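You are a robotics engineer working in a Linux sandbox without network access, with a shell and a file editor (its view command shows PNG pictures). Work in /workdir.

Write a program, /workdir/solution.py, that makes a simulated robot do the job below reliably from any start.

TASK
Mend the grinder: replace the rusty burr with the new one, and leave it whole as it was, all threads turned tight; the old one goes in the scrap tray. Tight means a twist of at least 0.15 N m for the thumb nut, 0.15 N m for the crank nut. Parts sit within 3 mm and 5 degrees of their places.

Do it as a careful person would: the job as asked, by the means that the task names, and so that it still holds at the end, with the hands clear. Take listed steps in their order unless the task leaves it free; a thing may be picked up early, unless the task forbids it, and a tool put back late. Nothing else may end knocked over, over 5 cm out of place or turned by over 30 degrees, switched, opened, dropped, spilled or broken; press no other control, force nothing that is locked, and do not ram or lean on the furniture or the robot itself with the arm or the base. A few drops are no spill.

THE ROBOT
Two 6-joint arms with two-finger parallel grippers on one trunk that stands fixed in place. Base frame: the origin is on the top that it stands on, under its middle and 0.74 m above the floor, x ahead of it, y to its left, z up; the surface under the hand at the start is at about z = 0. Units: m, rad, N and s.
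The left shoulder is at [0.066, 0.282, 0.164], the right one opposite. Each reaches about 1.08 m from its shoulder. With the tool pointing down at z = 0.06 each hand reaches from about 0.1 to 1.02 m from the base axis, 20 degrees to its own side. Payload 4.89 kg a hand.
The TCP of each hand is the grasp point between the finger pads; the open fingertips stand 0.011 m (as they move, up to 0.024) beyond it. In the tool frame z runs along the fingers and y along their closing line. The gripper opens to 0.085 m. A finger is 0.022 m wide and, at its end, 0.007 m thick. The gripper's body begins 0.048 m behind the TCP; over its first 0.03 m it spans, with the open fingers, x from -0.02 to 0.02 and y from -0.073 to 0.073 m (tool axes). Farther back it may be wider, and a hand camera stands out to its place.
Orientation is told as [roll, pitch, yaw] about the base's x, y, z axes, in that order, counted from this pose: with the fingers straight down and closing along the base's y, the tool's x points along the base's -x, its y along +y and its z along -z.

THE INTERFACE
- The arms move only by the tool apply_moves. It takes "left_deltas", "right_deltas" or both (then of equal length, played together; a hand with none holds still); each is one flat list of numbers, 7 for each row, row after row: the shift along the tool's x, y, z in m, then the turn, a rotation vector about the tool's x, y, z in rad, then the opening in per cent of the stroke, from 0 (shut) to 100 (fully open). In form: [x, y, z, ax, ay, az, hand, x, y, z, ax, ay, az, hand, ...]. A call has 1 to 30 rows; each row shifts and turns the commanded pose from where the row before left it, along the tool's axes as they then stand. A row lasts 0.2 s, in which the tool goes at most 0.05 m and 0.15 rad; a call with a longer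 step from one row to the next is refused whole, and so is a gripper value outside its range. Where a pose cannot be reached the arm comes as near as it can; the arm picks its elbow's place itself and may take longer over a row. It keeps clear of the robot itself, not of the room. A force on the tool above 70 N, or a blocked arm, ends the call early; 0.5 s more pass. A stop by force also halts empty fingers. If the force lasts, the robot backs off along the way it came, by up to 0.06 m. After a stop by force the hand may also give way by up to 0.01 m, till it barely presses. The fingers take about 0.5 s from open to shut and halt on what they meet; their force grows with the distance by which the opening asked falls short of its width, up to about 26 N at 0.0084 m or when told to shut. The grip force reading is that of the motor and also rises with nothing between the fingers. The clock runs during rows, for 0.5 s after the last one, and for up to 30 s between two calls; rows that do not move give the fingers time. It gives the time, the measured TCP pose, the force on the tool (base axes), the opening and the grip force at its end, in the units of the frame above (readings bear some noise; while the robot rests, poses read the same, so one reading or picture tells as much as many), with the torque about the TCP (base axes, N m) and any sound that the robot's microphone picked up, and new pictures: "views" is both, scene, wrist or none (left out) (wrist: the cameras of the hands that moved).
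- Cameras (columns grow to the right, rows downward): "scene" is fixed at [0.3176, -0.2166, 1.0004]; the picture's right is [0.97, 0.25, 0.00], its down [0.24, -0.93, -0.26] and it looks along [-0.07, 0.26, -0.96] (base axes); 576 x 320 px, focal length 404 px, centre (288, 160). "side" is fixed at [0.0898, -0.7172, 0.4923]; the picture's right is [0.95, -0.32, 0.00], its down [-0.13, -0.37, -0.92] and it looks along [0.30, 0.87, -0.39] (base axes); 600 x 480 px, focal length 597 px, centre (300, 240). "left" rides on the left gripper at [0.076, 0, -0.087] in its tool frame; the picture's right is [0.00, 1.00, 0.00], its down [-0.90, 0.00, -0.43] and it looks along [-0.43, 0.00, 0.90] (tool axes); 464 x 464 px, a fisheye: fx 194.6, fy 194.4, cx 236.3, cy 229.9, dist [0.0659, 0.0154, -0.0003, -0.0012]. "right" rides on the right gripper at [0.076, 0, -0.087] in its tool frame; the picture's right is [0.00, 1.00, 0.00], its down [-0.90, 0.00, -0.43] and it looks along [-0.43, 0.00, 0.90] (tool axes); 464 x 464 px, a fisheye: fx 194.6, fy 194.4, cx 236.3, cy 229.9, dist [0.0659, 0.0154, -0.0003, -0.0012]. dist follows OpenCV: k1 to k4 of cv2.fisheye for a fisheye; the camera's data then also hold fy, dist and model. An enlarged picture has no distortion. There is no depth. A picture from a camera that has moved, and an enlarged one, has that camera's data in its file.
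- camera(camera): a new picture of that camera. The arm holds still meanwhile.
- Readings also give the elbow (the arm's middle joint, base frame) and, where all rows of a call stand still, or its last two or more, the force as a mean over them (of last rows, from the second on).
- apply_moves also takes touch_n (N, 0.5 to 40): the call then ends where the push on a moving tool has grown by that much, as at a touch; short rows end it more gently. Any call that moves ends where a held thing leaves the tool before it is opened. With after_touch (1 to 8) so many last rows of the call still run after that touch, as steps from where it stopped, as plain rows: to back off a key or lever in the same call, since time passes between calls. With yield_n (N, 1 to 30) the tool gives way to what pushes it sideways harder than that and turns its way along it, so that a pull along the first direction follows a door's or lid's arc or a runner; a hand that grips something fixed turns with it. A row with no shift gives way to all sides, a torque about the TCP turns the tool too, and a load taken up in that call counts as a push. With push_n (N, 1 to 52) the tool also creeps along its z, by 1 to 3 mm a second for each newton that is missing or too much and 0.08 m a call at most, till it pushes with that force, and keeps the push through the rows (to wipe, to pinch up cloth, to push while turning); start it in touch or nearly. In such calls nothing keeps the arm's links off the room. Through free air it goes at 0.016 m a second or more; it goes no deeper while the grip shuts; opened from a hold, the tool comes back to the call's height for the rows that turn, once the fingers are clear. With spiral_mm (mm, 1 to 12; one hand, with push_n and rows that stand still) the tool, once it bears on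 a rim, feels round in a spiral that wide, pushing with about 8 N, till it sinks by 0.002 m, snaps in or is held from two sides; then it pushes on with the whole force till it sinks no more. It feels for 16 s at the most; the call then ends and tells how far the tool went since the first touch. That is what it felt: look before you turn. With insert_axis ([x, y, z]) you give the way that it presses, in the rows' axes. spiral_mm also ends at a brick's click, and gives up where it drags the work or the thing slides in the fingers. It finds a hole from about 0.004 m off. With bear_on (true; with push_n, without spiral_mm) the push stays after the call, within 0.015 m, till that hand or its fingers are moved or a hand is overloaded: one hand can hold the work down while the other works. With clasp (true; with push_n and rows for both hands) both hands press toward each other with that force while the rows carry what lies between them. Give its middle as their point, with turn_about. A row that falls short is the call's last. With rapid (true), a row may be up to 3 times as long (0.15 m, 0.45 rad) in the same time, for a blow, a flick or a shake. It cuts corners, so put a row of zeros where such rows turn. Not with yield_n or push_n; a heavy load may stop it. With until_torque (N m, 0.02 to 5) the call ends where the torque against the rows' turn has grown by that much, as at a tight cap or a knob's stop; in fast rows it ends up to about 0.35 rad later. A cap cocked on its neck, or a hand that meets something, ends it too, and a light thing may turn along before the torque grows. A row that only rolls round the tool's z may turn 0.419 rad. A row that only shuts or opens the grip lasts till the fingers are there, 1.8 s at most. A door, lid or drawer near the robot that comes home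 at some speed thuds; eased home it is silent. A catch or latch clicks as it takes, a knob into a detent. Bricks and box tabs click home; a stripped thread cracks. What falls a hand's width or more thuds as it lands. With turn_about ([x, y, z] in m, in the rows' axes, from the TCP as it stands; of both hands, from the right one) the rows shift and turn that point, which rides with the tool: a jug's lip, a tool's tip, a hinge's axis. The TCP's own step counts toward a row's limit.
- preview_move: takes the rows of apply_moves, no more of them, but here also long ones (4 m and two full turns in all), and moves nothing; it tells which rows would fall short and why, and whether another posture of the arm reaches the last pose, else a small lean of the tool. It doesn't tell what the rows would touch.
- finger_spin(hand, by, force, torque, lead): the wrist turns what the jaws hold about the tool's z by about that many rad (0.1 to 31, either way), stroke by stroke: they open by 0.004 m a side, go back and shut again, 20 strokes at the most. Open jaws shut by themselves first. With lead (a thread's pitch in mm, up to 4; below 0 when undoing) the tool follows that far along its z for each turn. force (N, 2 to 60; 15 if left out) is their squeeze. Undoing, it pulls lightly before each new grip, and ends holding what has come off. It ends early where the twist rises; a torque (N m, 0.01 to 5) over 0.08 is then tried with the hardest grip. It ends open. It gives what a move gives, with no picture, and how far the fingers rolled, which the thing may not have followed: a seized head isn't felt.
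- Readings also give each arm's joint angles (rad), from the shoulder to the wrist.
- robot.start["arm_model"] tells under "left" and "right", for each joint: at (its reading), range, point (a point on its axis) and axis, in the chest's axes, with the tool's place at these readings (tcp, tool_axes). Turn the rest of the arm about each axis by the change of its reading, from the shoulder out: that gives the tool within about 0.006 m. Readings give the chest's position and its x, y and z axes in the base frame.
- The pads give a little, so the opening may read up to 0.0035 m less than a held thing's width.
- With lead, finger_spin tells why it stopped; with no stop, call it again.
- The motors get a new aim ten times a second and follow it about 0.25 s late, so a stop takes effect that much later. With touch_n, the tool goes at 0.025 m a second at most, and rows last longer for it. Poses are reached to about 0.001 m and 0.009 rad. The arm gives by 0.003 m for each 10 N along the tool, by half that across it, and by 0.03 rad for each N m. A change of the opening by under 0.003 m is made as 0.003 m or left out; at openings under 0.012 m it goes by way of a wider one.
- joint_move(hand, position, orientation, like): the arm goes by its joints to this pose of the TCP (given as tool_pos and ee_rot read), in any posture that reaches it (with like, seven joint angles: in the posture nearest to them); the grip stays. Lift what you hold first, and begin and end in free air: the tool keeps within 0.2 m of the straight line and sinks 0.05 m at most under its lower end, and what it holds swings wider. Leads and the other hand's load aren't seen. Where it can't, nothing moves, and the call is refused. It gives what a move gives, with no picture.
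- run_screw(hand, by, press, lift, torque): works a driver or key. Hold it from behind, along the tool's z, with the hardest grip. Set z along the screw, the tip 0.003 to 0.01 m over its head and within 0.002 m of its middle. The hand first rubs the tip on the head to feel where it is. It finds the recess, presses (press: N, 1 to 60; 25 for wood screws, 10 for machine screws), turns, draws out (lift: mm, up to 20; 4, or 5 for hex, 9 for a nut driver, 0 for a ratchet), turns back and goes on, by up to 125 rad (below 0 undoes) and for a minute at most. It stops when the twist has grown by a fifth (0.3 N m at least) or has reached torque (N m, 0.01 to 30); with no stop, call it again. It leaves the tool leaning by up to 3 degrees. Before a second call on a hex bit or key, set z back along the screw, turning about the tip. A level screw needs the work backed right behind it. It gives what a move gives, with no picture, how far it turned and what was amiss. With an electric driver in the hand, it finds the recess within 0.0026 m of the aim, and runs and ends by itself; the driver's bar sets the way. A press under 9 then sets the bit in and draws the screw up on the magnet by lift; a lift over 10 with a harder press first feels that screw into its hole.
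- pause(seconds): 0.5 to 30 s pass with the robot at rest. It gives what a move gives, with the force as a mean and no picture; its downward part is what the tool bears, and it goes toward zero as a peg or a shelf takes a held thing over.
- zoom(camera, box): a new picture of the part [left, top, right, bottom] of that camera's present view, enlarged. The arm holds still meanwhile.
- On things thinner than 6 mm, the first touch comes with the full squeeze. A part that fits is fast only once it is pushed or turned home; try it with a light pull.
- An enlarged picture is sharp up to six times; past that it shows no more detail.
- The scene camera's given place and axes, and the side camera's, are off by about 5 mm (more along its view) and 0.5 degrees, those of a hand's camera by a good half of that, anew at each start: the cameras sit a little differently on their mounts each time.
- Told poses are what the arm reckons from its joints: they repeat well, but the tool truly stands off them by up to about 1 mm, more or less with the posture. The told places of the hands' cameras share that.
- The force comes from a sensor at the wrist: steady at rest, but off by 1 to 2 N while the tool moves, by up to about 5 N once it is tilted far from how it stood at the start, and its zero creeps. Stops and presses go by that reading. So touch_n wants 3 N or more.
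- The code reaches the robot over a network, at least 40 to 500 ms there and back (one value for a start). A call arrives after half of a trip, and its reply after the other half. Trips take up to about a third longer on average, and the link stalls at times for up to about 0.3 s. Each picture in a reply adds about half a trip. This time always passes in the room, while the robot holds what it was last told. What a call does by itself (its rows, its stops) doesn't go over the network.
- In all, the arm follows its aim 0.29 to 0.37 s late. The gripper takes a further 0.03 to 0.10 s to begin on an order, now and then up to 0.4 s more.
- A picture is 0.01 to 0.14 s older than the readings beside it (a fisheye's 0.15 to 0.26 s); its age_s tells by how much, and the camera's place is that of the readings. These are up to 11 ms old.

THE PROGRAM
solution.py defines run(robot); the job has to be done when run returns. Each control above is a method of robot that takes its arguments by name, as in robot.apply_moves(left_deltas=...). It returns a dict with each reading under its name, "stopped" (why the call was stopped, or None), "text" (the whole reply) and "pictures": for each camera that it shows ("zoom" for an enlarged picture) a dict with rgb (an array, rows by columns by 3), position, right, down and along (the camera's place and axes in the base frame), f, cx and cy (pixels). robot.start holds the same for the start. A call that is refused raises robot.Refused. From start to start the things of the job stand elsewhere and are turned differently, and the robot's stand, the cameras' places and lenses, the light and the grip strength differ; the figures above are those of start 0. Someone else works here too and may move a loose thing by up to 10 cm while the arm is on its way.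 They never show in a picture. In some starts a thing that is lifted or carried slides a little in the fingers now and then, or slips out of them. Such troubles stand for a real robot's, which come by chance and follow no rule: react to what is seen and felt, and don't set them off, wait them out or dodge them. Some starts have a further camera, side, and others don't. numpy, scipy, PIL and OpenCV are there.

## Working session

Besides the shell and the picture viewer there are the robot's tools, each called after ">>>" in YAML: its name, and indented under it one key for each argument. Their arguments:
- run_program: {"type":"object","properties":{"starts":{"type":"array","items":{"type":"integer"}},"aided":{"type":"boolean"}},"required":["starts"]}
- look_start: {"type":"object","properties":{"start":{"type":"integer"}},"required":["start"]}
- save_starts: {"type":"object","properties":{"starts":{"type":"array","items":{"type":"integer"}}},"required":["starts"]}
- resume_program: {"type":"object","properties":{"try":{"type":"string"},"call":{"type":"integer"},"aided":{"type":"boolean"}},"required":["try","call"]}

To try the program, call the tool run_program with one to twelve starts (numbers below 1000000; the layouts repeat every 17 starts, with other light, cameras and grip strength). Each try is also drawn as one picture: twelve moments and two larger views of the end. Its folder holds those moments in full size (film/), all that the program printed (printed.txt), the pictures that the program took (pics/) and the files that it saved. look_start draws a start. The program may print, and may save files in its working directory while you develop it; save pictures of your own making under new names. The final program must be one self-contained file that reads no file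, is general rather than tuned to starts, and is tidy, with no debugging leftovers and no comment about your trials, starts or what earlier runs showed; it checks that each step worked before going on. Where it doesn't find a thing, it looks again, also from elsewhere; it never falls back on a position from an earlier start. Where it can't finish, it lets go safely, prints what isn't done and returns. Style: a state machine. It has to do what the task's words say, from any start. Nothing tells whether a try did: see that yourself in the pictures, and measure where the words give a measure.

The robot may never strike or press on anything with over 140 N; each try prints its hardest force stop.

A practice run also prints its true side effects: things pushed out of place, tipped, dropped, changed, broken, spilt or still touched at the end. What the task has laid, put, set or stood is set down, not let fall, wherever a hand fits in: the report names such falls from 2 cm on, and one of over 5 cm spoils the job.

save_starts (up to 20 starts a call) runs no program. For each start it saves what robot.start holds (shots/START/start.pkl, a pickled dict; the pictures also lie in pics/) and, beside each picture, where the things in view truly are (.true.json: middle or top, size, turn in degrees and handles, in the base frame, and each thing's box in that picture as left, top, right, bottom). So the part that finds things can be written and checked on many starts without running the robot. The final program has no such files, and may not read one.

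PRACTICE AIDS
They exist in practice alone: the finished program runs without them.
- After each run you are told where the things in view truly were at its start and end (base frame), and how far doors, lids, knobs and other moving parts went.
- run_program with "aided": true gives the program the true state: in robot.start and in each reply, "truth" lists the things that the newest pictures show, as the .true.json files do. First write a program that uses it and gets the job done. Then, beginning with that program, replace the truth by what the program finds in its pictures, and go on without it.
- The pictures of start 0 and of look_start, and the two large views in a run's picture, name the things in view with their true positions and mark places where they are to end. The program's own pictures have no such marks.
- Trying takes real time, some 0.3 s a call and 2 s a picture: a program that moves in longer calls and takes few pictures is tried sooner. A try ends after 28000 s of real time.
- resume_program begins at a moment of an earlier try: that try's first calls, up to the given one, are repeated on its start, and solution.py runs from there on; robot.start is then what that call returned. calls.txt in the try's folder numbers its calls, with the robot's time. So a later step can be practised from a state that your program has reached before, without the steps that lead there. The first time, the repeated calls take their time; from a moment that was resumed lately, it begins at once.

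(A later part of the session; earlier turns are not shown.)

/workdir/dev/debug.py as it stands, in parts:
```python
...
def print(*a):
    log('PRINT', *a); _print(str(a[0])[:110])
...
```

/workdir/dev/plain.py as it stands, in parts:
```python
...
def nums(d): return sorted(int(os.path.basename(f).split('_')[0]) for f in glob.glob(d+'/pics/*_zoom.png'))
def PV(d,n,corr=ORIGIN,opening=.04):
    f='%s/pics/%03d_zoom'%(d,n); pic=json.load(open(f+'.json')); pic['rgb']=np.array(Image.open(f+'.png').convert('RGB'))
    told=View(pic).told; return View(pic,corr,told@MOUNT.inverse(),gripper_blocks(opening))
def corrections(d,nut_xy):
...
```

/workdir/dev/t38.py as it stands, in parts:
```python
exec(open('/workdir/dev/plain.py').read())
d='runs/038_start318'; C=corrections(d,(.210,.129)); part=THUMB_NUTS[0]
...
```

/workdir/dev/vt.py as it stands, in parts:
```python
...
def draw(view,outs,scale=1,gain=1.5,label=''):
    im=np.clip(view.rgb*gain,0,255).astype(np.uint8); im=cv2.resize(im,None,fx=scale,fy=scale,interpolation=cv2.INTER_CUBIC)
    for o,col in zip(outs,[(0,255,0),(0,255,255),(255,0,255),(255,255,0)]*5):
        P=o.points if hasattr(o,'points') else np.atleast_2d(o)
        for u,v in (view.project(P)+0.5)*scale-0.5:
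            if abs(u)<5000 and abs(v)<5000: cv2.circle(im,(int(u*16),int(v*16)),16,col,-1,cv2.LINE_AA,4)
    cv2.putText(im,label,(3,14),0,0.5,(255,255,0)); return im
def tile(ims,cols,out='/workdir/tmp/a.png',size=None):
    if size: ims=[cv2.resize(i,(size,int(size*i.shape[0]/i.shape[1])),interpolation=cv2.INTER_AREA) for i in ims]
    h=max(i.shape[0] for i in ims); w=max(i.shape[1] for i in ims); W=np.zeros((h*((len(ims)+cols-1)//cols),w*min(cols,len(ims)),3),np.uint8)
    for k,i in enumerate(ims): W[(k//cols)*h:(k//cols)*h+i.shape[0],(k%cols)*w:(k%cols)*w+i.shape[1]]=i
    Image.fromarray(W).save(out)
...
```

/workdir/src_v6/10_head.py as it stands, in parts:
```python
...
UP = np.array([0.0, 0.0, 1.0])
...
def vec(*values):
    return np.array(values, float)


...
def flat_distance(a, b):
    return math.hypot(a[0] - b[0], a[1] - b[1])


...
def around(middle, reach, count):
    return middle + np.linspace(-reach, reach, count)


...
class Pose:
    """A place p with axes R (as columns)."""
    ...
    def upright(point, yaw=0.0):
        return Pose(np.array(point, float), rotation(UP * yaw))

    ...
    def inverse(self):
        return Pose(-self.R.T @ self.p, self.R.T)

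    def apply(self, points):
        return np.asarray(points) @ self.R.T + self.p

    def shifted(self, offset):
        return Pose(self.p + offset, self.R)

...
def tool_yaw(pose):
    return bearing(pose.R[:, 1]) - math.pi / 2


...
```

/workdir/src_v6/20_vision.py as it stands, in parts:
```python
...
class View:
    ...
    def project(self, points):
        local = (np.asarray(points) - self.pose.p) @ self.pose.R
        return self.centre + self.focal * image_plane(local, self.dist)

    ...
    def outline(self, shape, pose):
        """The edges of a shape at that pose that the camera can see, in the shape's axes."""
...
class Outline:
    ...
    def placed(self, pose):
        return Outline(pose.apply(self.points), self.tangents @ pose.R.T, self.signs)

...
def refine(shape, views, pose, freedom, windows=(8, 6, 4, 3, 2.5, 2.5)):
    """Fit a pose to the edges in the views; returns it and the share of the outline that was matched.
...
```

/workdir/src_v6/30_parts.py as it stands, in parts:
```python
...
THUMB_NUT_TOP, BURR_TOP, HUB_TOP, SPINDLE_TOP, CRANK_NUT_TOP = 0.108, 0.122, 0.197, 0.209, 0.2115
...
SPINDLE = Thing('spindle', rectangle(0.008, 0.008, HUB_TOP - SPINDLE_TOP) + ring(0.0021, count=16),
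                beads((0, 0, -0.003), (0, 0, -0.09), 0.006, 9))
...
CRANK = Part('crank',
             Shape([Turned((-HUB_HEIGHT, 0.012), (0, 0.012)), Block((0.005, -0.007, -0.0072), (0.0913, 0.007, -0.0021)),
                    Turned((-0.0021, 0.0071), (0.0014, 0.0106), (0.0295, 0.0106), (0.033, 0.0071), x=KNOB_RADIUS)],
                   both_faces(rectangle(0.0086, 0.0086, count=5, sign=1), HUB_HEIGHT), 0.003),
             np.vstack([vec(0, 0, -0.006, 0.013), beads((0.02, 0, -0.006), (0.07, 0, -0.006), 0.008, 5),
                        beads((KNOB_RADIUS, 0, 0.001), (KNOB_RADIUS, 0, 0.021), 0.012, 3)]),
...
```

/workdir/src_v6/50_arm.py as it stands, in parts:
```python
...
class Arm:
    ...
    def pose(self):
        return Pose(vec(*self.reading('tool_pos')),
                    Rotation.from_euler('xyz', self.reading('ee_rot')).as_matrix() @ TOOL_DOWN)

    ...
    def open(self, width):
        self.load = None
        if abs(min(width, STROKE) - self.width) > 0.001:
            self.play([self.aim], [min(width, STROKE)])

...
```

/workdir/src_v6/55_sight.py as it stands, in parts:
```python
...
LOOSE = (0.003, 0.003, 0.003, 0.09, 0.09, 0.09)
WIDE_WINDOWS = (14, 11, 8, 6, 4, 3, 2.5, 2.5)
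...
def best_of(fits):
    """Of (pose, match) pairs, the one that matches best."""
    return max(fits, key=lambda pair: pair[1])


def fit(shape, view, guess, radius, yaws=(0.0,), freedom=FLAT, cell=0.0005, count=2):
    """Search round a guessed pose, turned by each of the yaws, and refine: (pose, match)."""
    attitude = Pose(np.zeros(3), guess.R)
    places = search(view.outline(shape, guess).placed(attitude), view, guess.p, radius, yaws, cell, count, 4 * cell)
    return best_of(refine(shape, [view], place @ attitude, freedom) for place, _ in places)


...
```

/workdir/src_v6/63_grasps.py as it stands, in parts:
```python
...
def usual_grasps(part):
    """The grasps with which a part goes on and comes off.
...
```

View /workdir/tmp/a.png

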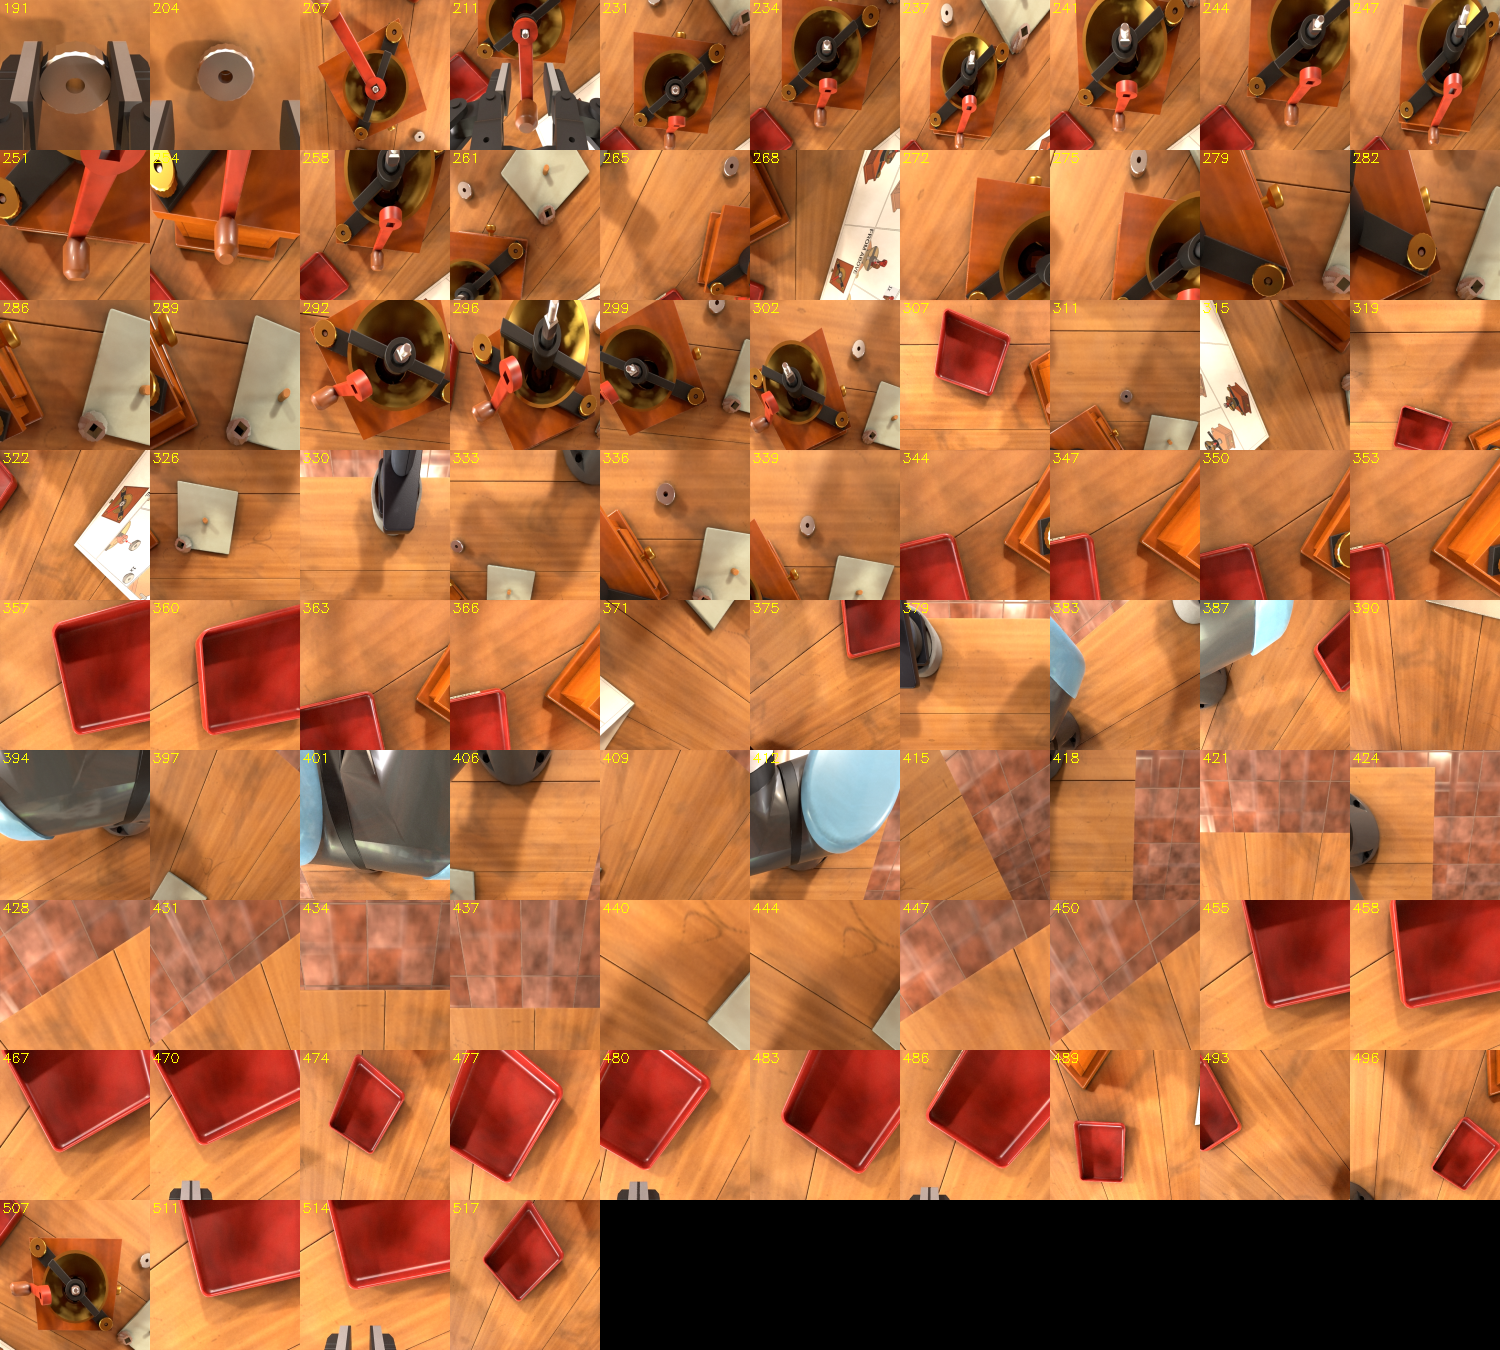

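```bash
cd /workdir && cat > dev/sheet.py <<'EOF'
import sys; A=sys.argv
exec(open('/workdir/dev/plain.py').read())
ims=[]
for a in A[1:]:
    d,lo,hi=a.split(':'); d='runs/'+d; N=[n for n in nums(d) if int(lo)<=n<=int(hi)]
    ims+=[cv2.putText(cv2.resize(draw(PV(d,n),[]),(140,140),interpolation=cv2.INTER_AREA),d[-3:]+'.'+str(n),(2,12),0,.45,(255,255,0)) for n in N]
tile(ims,10)
EOF
python3 dev/sheet.py 038_start319:1170:1277 038_start319:1617:1658 038_start311:350:376 038_start311:658:706 038_start314:2065:2240
```

```text
(no output)
```

View /workdir/tmp/a.png

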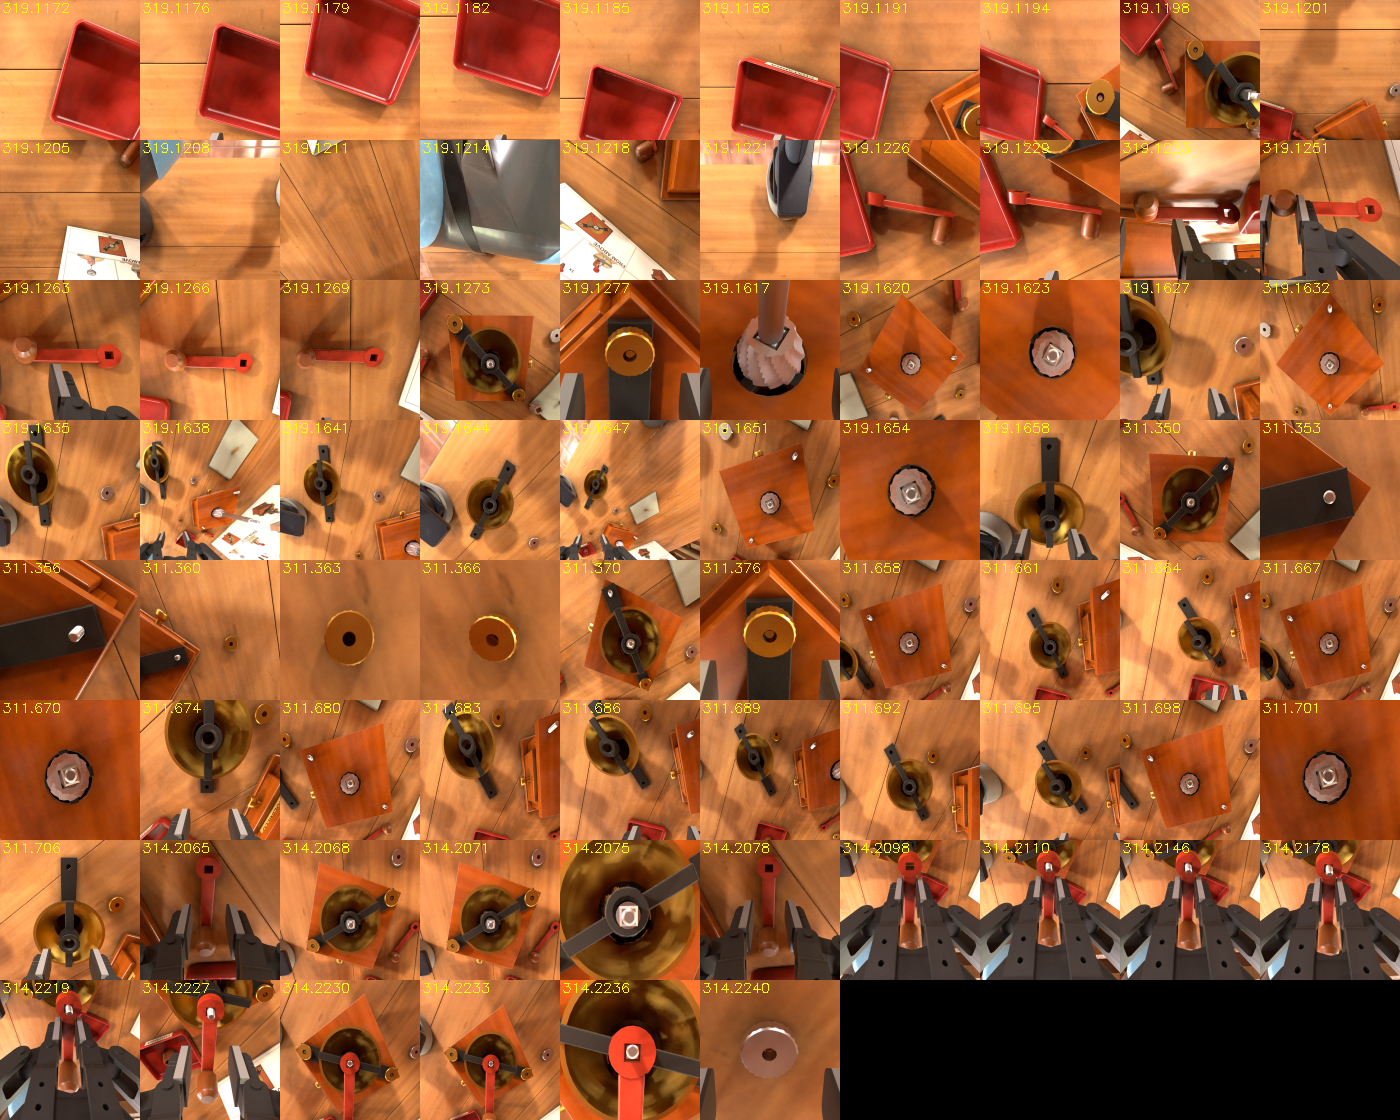

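```bash
cd /workdir && cat > dev/t39.py <<'EOF'
exec(open('/workdir/dev/plain.py').read())
d='runs/038_start314'; C=corrections(d,(.212,.058)); print(C['left'].p,C['right'].p); print([n for n in nums(d) if 1850<n<2100])
ims=[]
g=Pose.upright(vec(.211,.0605,SPINDLE_TOP),0)
for n in [n for n in nums(d) if 1850<n<2230]:
    v=PV(d,n,C['left'],.013); t=v.tool
    if abs(v.pose.p[2]-SPINDLE_TOP-.15)<.02 and v.focal[0]>900:
        p,m=fit(SPINDLE.shape,v,g,0.008,around(0,math.pi/4,19),cell=0.0003); print(n,'spindle',p.p,math.degrees(p.yaw),m); im=draw(v,[SPINDLE.shape.placed(p)],2,1,str(n)); u,w=(v.project(p.p)*2).astype(int); ims.append(im[w-180:w+180,u-180:u+180])
    elif flat_distance(t.p,g.p)<.04 and t.p[2]<.27:
        guess=t@usual_grasps(CRANK)[0].inverse()
        p,m=best_of(refine(CRANK.shape,[v],guess.shifted(t.R@vec(x,0,0)+UP*z),LOOSE,WIDE_WINDOWS) for x in around(0,.003,3) for z in (.003,0,-.003,-.007))
        print(n,'crank',p.p,'yaw %.1f tilt %.1f'%(math.degrees(p.yaw),math.degrees(p.tilt)),p.axis,'%.2f'%m,'tool',t.p,t.axis,'%.1f'%math.degrees(tool_yaw(t)),'nominal',guess.p); ims.append(cv2.resize(draw(v,[v.outline(CRANK.shape,p).placed(p)],2,1.3,str(n))[:460,230:690],(360,360)))
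tile(ims,4)
EOF
OMP_NUM_THREADS=1 python3 dev/t39.py
```

```text
[-0.0006  0.001   0.0014] [-0.     -0.0022 -0.0069]
[1856, 1859, 1862, 1867, 1887, 1899, 1942, 1972, 2004, 2041, 2053, 2065, 2068, 2071, 2075, 2078, 2098]
1862 spindle [0.2118 0.0578 0.2091] -6.2899815045993925 0.721775143560729
1887 crank [0.2126 0.0571 0.2415] yaw -96.9 tilt 1.7 [-0.0146 -0.0265  0.9995] 0.80 tool [0.2079 0.0293 0.2551] [ 0.0036  0.0012 -1.    ] -96.0 nominal [0.2109 0.0572 0.2451]
1899 crank [0.2121 0.058  0.2233] yaw -96.1 tilt 0.2 [-0.0013  0.004   1.    ] 0.76 tool [0.208  0.0312 0.2383] [-0.0091 -0.052  -0.9986] -95.1 nominal [0.2104 0.0585 0.2269]
1942 crank [0.2116 0.0584 0.2236] yaw -96.1 tilt 1.2 [0.0162 0.0125 0.9998] 0.74 tool [0.2074 0.0315 0.2377] [-0.0082 -0.0629 -0.998 ] -95.1 nominal [0.2098 0.0587 0.2259]
1972 crank [0.2112 0.0583 0.2231] yaw -96.4 tilt 1.7 [0.0069 0.0286 0.9996] 0.77 tool [0.2069 0.0317 0.2374] [-0.0049 -0.0798 -0.9968] -95.3 nominal [0.2094 0.0587 0.2251]
2004 crank [0.2136 0.0583 0.2226] yaw -96.4 tilt 1.4 [0.0095 0.0228 0.9997] 0.73 tool [0.2093 0.0324 0.2377] [-0.0048 -0.0945 -0.9955] -95.4 nominal [0.2118 0.0592 0.2251]
2041 crank [0.2105 0.0571 0.2224] yaw -96.3 tilt 1.6 [0.004  0.0285 0.9996] 0.72 tool [0.2063 0.0314 0.2367] [-0.0015 -0.1057 -0.9944] -95.1 nominal [0.2088 0.0581 0.2238]
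2075 spindle [0.2118 0.0579 0.2091] -5.2716334148012916 0.7537842082574847
2098 crank [0.2126 0.0548 0.2412] yaw -94.3 tilt 0.5 [ 0.006  -0.0063  1.    ] 0.81 tool [0.2093 0.0282 0.2561] [-0.0023  0.0039 -1.    ] -93.3 nominal [0.2109 0.0562 0.2462]
2110 crank [0.2118 0.0573 0.223 ] yaw -91.7 tilt 4.4 [-0.0103 -0.0766  0.997 ] 0.77 tool [0.2088 0.0302 0.2343] [ 0.021   0.0364 -0.9991] -92.0 nominal [0.21   0.0585 0.2253]
2146 crank [0.2121 0.0588 0.2235] yaw -94.6 tilt 1.0 [-0.0044 -0.0178  0.9998] 0.76 tool [0.2085 0.0323 0.2353] [ 0.0131 -0.0261 -0.9996] -93.6 nominal [0.2104 0.06   0.2246]
2178 crank [0.2114 0.0572 0.2229] yaw -95.0 tilt 0.8 [0.0024 0.0142 0.9999] 0.74 tool [0.2075 0.0319 0.236 ] [ 0.0158 -0.0734 -0.9972] -93.9 nominal [0.2096 0.059  0.224 ]
2219 crank [0.212  0.0588 0.2235] yaw -94.8 tilt 0.9 [-0.0063 -0.0142  0.9999] 0.73 tool [0.2083 0.0338 0.2352] [ 0.0222 -0.0712 -0.9972] -93.8 nominal [0.2104 0.0609 0.2233]
2227 crank [0.2046 0.0659 0.2399] yaw -54.8 tilt 8.0 [-0.0531  0.1296  0.9902] 0.33 tool [0.2189 0.0433 0.2553] [ 0.0834 -0.0786 -0.9934] -54.0 nominal [0.2034 0.065  0.2422]
```

View /workdir/tmp/a.png

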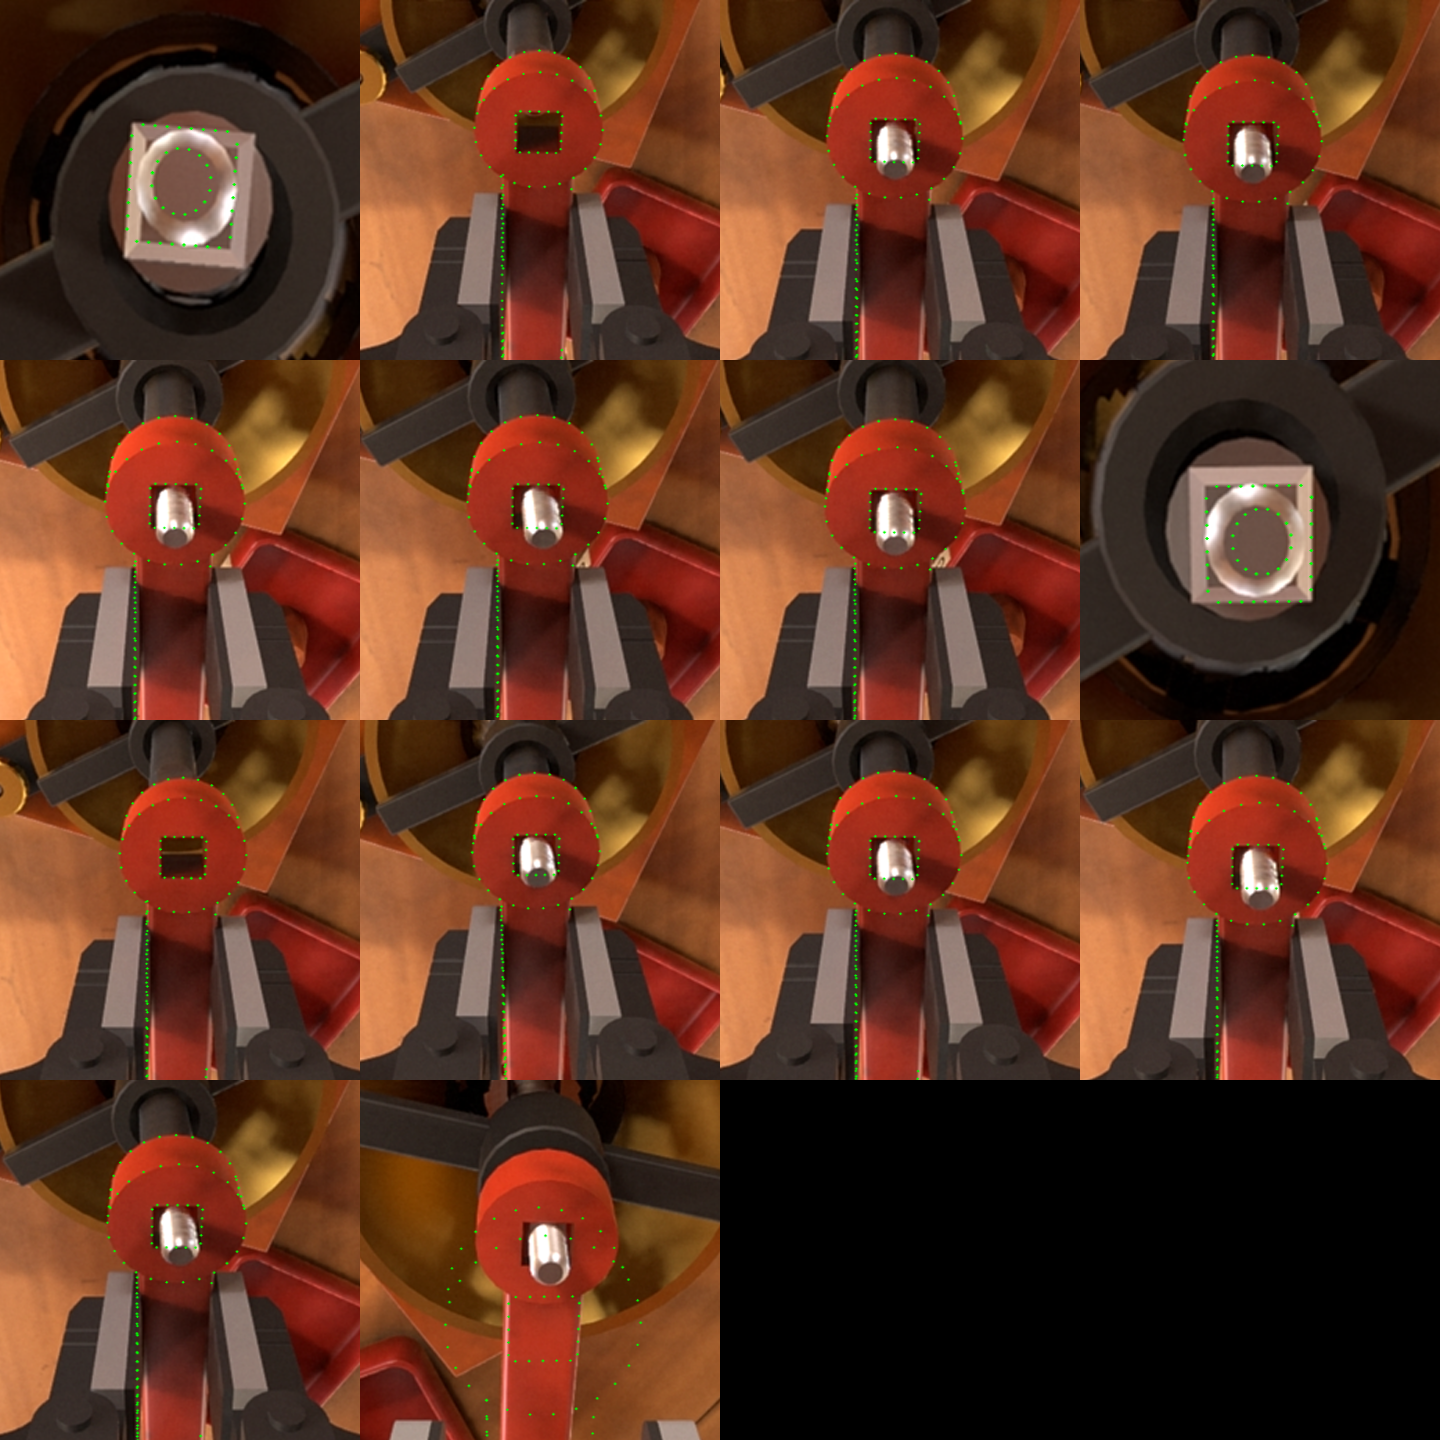

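```bash
cd /workdir && cat > dev/t40.py <<'EOF'
exec(open('/workdir/dev/plain.py').read())
d='runs/038_start314'; C=corrections(d,(.212,.058))
g=Pose.upright(vec(.211,.0595,SPINDLE_TOP),0)
for n in nums(d):
    v=PV(d,n,C['left'],.03)
    if abs(v.pose.p[2]-SPINDLE_TOP-.15)<.02 and v.focal[0]>900 and n>150 and flat_distance(v.pose.p,g.p)<.02:
        print(n,[('%d:%.2f'%(z*1000,fit(SPINDLE.shape,v,g.shifted(UP*z),0.008,around(0,math.pi/4,19),cell=0.0003)[1])) for z in np.arange(-.006,.031,.006)])
print([n for n in nums(d) if 200<n<1870])
EOF
OMP_NUM_THREADS=1 python3 dev/t40.py; python3 dev/sheet.py 038_start314:180:1870
```

```text
778 ['-6:0.85', '0:0.84', '6:0.61', '12:0.48', '18:0.46', '24:0.50', '30:0.52']
816 ['-6:0.55', '0:0.80', '6:0.53', '12:0.62', '18:0.66', '24:0.53', '30:0.49']
868 ['-6:0.71', '0:0.93', '6:0.59', '12:0.61', '18:0.67', '24:0.58', '30:0.49']
1862 ['-6:0.47', '0:0.67', '6:0.60', '12:0.53', '18:0.45', '24:0.82', '30:0.52']
2075 ['-6:0.52', '0:0.75', '6:0.69', '12:0.60', '18:0.40', '24:0.73', '30:0.50']
2236 ['-6:0.89', '0:0.82', '6:0.64', '12:0.55', '18:0.44', '24:0.62', '30:0.28']
[203, 211, 214, 219, 311, 323, 326, 329, 716, 729, 732, 736, 753, 763, 767, 772, 775, 778, 796, 808, 813, 816, 819, 822, 826, 846, 862, 865, 868, 872, 892, 906, 919, 922, 925, 929, 949, 1128, 1131, 1134, 1137, 1157, 1856, 1859, 1862, 1867]
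```

View /workdir/tmp/a.png

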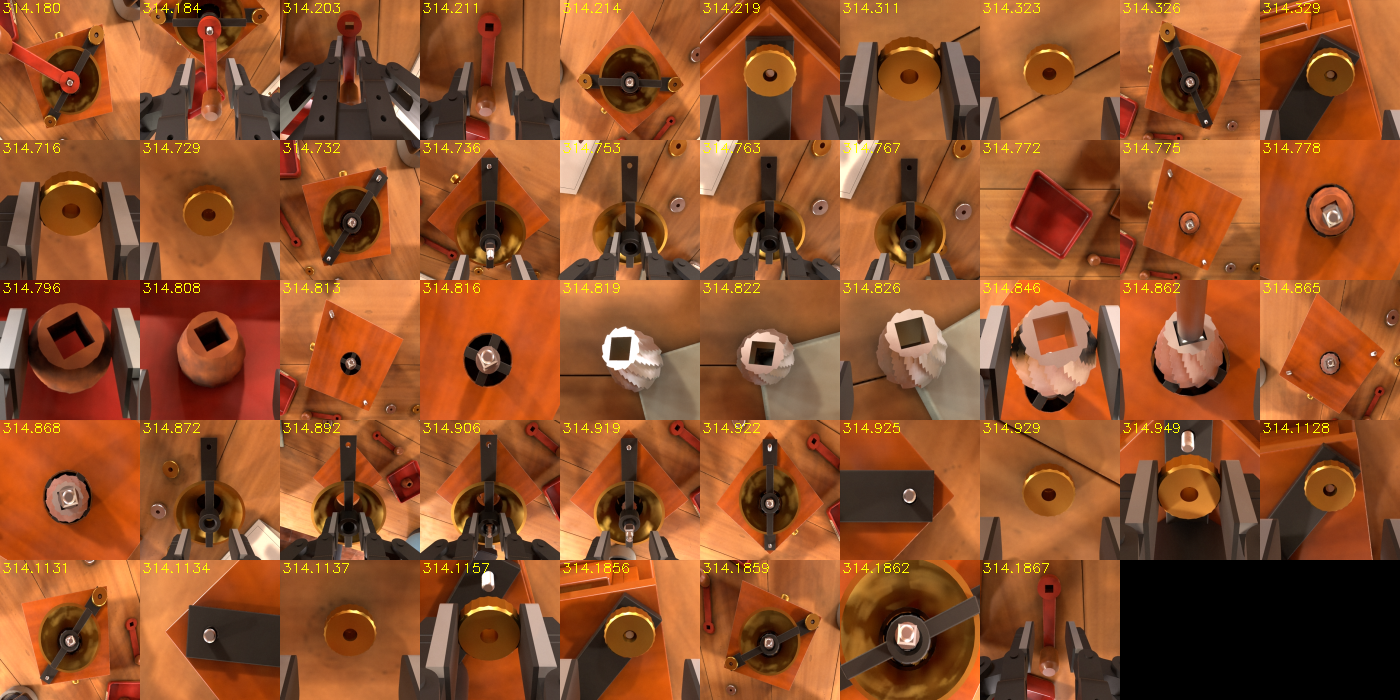

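```bash
cd /workdir && cat > dev/t41.py <<'EOF'
exec(open('/workdir/dev/plain.py').read())
d='runs/038_start314'; ims=[]
for n in (892,906,919,922,1856,1867):
    v=PV(d,n); print(n,v.tool.p,v.tool.axis); ims.append(draw(v,[],1,1.6,str(n)))
d='runs/038_start320'; print([n for n in nums(d) if 550<n<700])
for n in [n for n in nums(d) if 550<n<700]:
    v=PV(d,n)
    if abs(v.tool.p[2]-.229)<.004 and flat_distance(v.tool.p,(.194,.008,0))<.01: ims[4]=draw(v,[],1,1.6,'320.%d'%n); print(v.tool.p)
tile(ims[:5],3)
EOF
OMP_NUM_THREADS=1 python3 dev/t41.py; sed -n 845,885p runs/038_start314/calls.txt | tr '\n' ';'; sed -n 92,261p src/50_arm.py
```

```text
892 [0.2087 0.0593 0.3268] [-0.0059  0.0001 -1.    ]
906 [0.2073 0.0601 0.2031] [-0.0001  0.0056 -1.    ]
919 [0.2083 0.0589 0.2283] [-0.0069 -0.0016 -1.    ]
922 [0.1392 0.0278 0.291 ] [-0.0052 -0.0033 -1.    ]
1856 [0.1362 0.0267 0.1675] [-0.0065 -0.0111 -0.9999]
1867 [ 0.3495 -0.0111  0.0644] [-0.0158  0.0016 -0.9999]
[568, 580, 585, 588, 591, 594, 598, 619, 634, 637, 640, 644, 665, 680, 683, 686, 691]
[0.1937 0.0065 0.2279]
845 1331.7 s apply_moves;846 1337.7 s apply_moves;847 1338.6 s apply_moves;848 1339.7 s pause;849 1339.7 s zoom;850 1340.9 s apply_moves;851 1341.9 s pause;852 1342.9 s apply_moves;853 1343.9 s pause;854 1344.9 s apply_moves;855 1345.9 s pause;856 1346.9 s apply_moves;857 1348.0 s pause;858 1351.3 s apply_moves;859 1352.5 s apply_moves;860 1353.8 s apply_moves;861 1354.9 s pause;862 1354.9 s zoom;863 1358.1 s apply_moves;864 1359.2 s pause;865 1359.2 s zoom;866 1364.3 s apply_moves;867 1365.4 s pause;868 1365.4 s zoom;869 1366.4 s apply_moves;870 1370.6 s apply_moves;871 1371.7 s pause;872 1371.7 s zoom;873 1373.0 s apply_moves;874 1374.0 s pause;875 1375.0 s apply_moves;876 1376.0 s pause;877 1377.0 s apply_moves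;878 1378.0 s pause;879 1379.0 s apply_moves;880 1380.5 s apply_moves;881 1381.5 s apply_moves;882 1382.5 s pause;883 1383.5 s apply_moves;884 1384.5 s pause;885 1385.5 s apply_moves;        posture = Posture(self.side, poses)
        if posture.slack < (0.05 if working else 0.0) or any(alike(a, b) for a in self.refused for b in poses):
            return -1.0
        ignore = (*ignore, self.load)
        fingers = posture.carried(finger_spheres(self.width if width is None else width))
        body = np.hstack([posture.carried(HAND_SPHERES), posture.wrist])
        outer = np.hstack([fingers, body])
        if working:
            if self.scene.room(fingers, ignore) < 0.001 or (outer @ vec(0, 0, 1, -1)).min() < -0.0005:
                return -1.0
        else:
            load = placed(self.load.spheres, self.hold) if self.load else NOTHING
            body = outer = np.hstack([outer, posture.carried(load)])
        links = np.hstack([posture.fore, posture.upper])
        other = self.other.spheres(self.other.station if working else self.other.aim)
        return min(self.scene.room(np.hstack([body, links]), ignore),
                   1.0 if working else float((outer @ vec(0, 0, 1, -1)).min()),
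                   gap(np.hstack([body, links]), other) - 0.02,
                   gap(fingers, other[len(HAND_SPHERES) + fingers.shape[1]:]) - 0.03,
                   gap(outer, FIXTURES), gap(links, POLE) + 0.025, gap_to_chairs(np.hstack([outer, posture.fore])),
                   gap(outer, posture.upper) - 0.028, gap(posture.carried(HAND_SPHERES), posture.fore[:, :6]))

    def route(self, start, goal):
        """The lowest free way to the goal: straight up, across, straight down."""
        def room(poses):
            return self.room(poses, working=False)

        least_up, least_down = (min(ROUTE_MARGIN, room([pose])) - 0.003 for pose in (start, goal))
        top = max(start.p[2], goal.p[2])
        for height in (*(top + np.arange(0, 0.36, 0.025)), *np.arange(top - 0.025, 0.1, -0.025)):
            over_start, over_goal = (Pose(at_height(pose.p, height), pose.R) for pose in (start, goal))
            up, down = glide(start, over_start), glide(over_goal, goal)
            if room(up) < least_up or room(down) < least_down:
                continue
            for bulge, whole_turns in itertools.product((0, 0.08, 0.16), (0, 1, -1)):
                across = glide(over_start, over_goal, whole_turns=whole_turns)
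                if bulge:
                    middle = across[(len(across) - 1) // 2].shifted(vec(bulge, 0, 0))
                    across = glide(over_start, middle) + glide(middle, over_goal)
                if room([over_start] + across) >= ROUTE_MARGIN:
                    return up + [over_start] + across + [over_goal] + down
        raise NoRoom(f'the {self.side} arm finds no free way')

    def neutral_yaw(self, point):
        """The yaw of an upright tool at that point with its last joint in the middle of its range."""
        return float(Posture(self.side, [tool_pose(point, 0)]).azimuth[0])

    def effort(self, goal):
        """Roughly how many rows it takes to get there."""
        rolls = [Posture(self.side, [pose]).roll[0] for pose in (self.aim, goal)]
        return max(np.linalg.norm(goal.p - self.aim.p) / 0.04, abs(rolls[0] - rolls[1]) / 0.14)

    # moving

    def play(self, poses, widths=None, **stops):
        """Go through the poses, one a row; returns why the move was stopped, or None."""
        widths = widths or [self.width] * len(poses)
        for first in range(0, len(poses), ROWS_PER_CALL):
            rows, aim = [], self.aim
            for pose, width in zip(poses[first:first + ROWS_PER_CALL], widths[first:]):
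                step, aim = aim.inverse() @ pose, pose
                rows += [round(float(v), 6) for v in (*step.p, *rotvec_of(step.R), 100 * width / STROKE)]
            stopped = self.link.call('apply_moves', **{f'{self.side}_deltas': rows}, **stops)['stopped']
            self.aim, self.width, self.at_rest = self.pose if stopped else aim, width, False
            if stopped:
                return stopped
        return None

    def follow(self, poses):
        """Go through free air; if the arm does not get there, try the rest of the way once more."""
        goal = poses[-1]
        for _ in range(2):
            stopped = self.play(poses)
            self.check_load()
            if stopped:
                raise Trouble(f'the {self.side} arm was {stopped}')
            if math.dist(self.pose.p, goal.p) < 0.008:
                return
            self.rest()
            self.aim = self.pose
            poses = glide(self.aim, goal, 0.02)
        self.refused.append(goal)
        raise Trouble(f'the {self.side} arm fell short')

    def move(self, goal, step=0.03):
        self.follow(glide(self.aim, goal, step))

    def rise(self, height, step=0.03):
        self.move(self.aim.shifted(UP * height), step)

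    def reach(self, goal, step=0.02):
        """Move there, and take out what the joints leave over."""
        self.move(goal, step)
        for _ in range(3):
            self.rest()
            error = goal.inverse() @ self.pose
            askew = np.linalg.norm(rotvec_of(error.R)) > 0.005
            if np.linalg.norm(error.p) < 0.0004 and not askew:
                break
            self.aim = Pose((self.pose.p + goal.p) / 2, self.pose.R if askew else goal.R)
            self.move(goal)

    def feel(self, goal, step=0.001, force=4.0):
        """Creep toward the goal; true if something was touched on the way."""
        return self.play(glide(self.aim, goal, step), touch_n=force) is not None

    def travel(self, goal):
        """Send the other arm to its station, and go there; by way of home if there is no direct way."""
        moves = [(self.other, self.other.station)] * (math.dist(self.other.aim.p, self.other.station.p) > 0.02)
        for arm, end in moves + [(self, goal)]:
            if arm.at_rest and np.linalg.norm(rotvec_of(arm.aim.R.T @ arm.pose.R)) > 0.01:
                arm.aim = arm.pose
            try:
                way = arm.route(arm.aim, end)
            except NoRoom:
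                way = arm.route(arm.aim, HOMES[arm.side]) + arm.route(HOMES[arm.side], end)
            arm.follow(way)

    def roll(self, angle, rise=0.0, rate=0.4, width=None, **stops):
        """Turn about the upright tool's axis, anticlockwise from above; a new width is set first."""
        count = max(1, math.ceil(abs(angle) / rate))
        poses = [self.aim @ Pose.upright(-UP * rise * i / count, -angle * i / count) for i in range(count + 1)]
        if Posture(self.side, poses).slack < 0:
            raise Trouble(f'the {self.side} wrist cannot turn that far')
        if width is None:
            return self.play(poses[1:], **stops)
        self.width = width
        return self.play(poses, **stops)

    def roll_open(self, angle, height, width):
        """Let go, and turn back to that true height; the commanded height creeps from grip to grip."""
        self.aim, rise = Pose(at_height(self.aim.p, self.pose.p[2]), self.aim.R), height - self.pose.p[2]
        if abs(rise) > 0.0008:
            self.play([self.aim, self.aim.shifted(UP * rise)], [width, width])
            rise = 0.0
        self.roll(angle, rise, width=width)

    def open(self, width):
        self.load = None
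        if abs(min(width, STROKE) - self.width) > 0.001:
            self.play([self.aim], [min(width, STROKE)])

    def grip(self, part, span=None):
        self.span = span or part.width
        self.play([self.aim], [0.0])
        self.check_grip(part)

    def holds(self):
        return max(self.span - 0.005, 0.001) < self.reading('opening') < self.span + 0.003

    def check_grip(self, part):
        if not self.holds():
            raise Trouble(f'the {part.name} is not in the {self.side} fingers')

    def check_load(self):
        if self.load:
            self.scene.poses[self.load] = self.pose @ self.hold
            self.check_grip(self.load)

    def take(self, part):
        """The gripped part now goes with the hand."""
        self.load, self.hold = part, self.pose.inverse() @ self.scene.poses[part]
        self.scene.mounted.discard(part)

    def carrying_to(self, pose):
        """The tool pose that brings the load to that pose."""
        return pose @ self.hold.inverse()

    # looking
```

View /workdir/tmp/a.png

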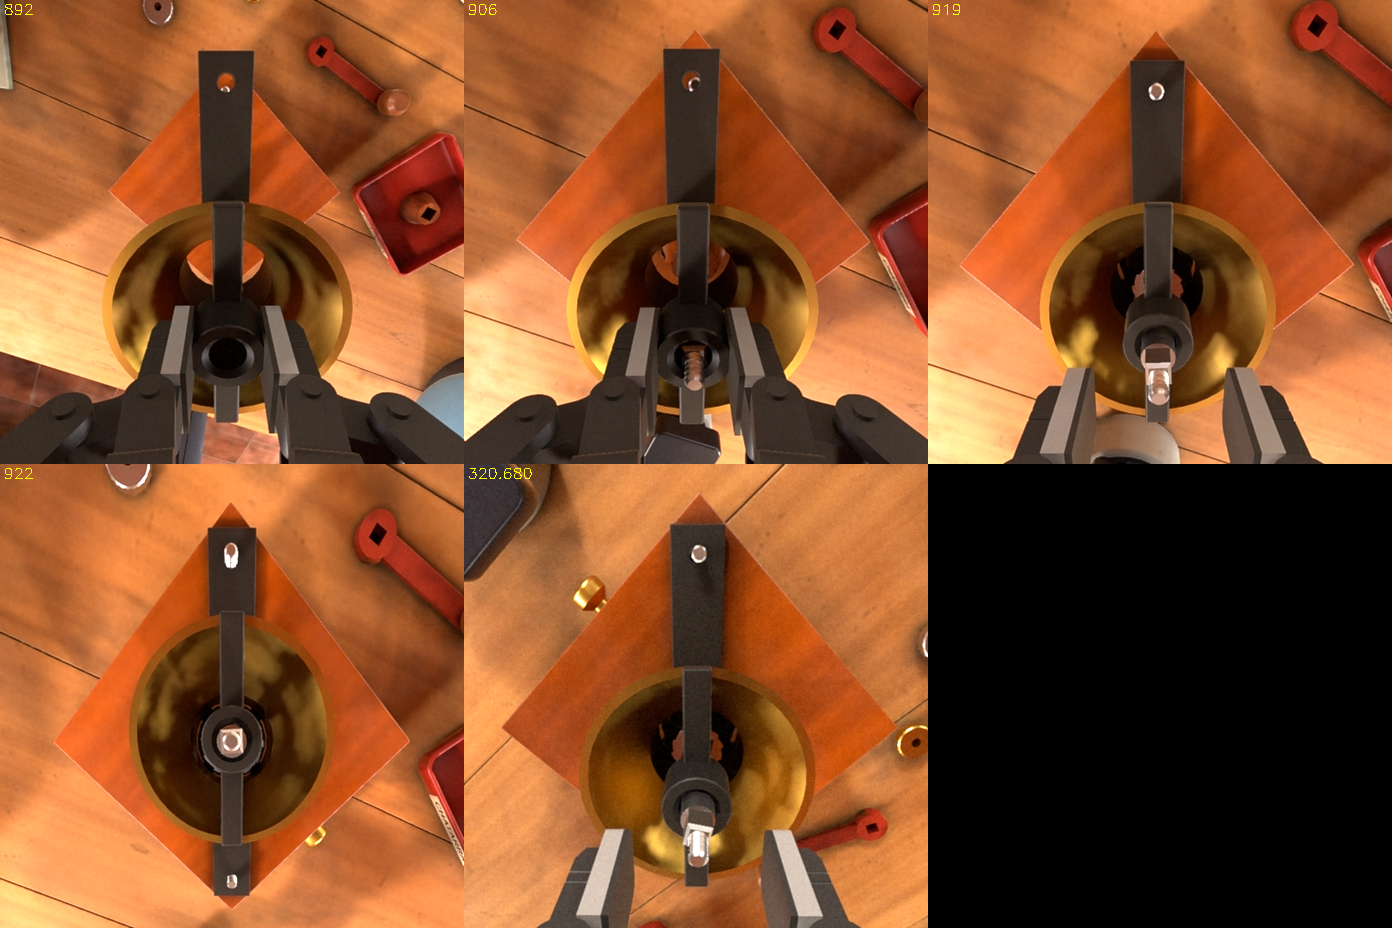

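```bash
cd /workdir && cat > dev/t41.py <<'EOF'
exec(open('/workdir/dev/plain.py').read())
d='runs/038_start314'; ims=[]; P=vec(.211,.059,.2)
for n in (326,732,922,1131,1859,2068,2230):
    v=PV(d,n); u,w=v.project(P).astype(int); print(n,v.pose.p); ims.append(cv2.putText(cv2.resize(draw(v,[],1,1.6)[w-45:w+45,u-45:u+45],(300,300),interpolation=cv2.INTER_CUBIC),str(n),(3,14),0,.5,(255,255,0)))
for n in (219,329,949,1128,1157,1856):
    v=PV(d,n); t=v.tool; print(n,t.p,math.degrees(tool_yaw(t)),'spindle in tool',t.inverse().apply(vec(.211,.059,.209)))
tile(ims,4)
EOF
OMP_NUM_THREADS=1 python3 dev/t41.py; ls runs/038_start314/film
```

```text
326 [0.2127 0.058  0.3787]
732 [0.2116 0.0574 0.3789]
922 [0.2097 0.0576 0.3775]
1131 [0.2102 0.0561 0.3789]
1859 [0.2101 0.0601 0.3777]
2068 [0.2096 0.06   0.3778]
2230 [0.2109 0.0611 0.378 ]
219 [0.2868 0.0916 0.1622] -157.40125926932458 spindle in tool [-0.0827  0.0011 -0.0463]
329 [0.1363 0.0245 0.1784] 51.32858193724779 spindle in tool [-0.0736 -0.0368 -0.0306]
949 [0.2852 0.0917 0.156 ] -156.96819117021545 spindle in tool [-0.0816  0.0011 -0.0522]
1128 [0.2833 0.0904 0.1682] -121.31961286503918 spindle in tool [-0.0644 -0.0454 -0.0409]
1157 [0.1361 0.0268 0.1579] 51.22890867269147 spindle in tool [-0.0717 -0.0382 -0.0515]
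1856 [0.1362 0.0267 0.1675] 57.75921170074475 spindle in tool [-0.0667 -0.0461 -0.0423]
00_0s.png
01_61s.png
02_185s.png
03_285s.png
04_543s.png
05_826s.png
06_1134s.png
07_1395s.png
08_1902s.png
09_2337s.png
10_3024s.png
11_3259s.png
```

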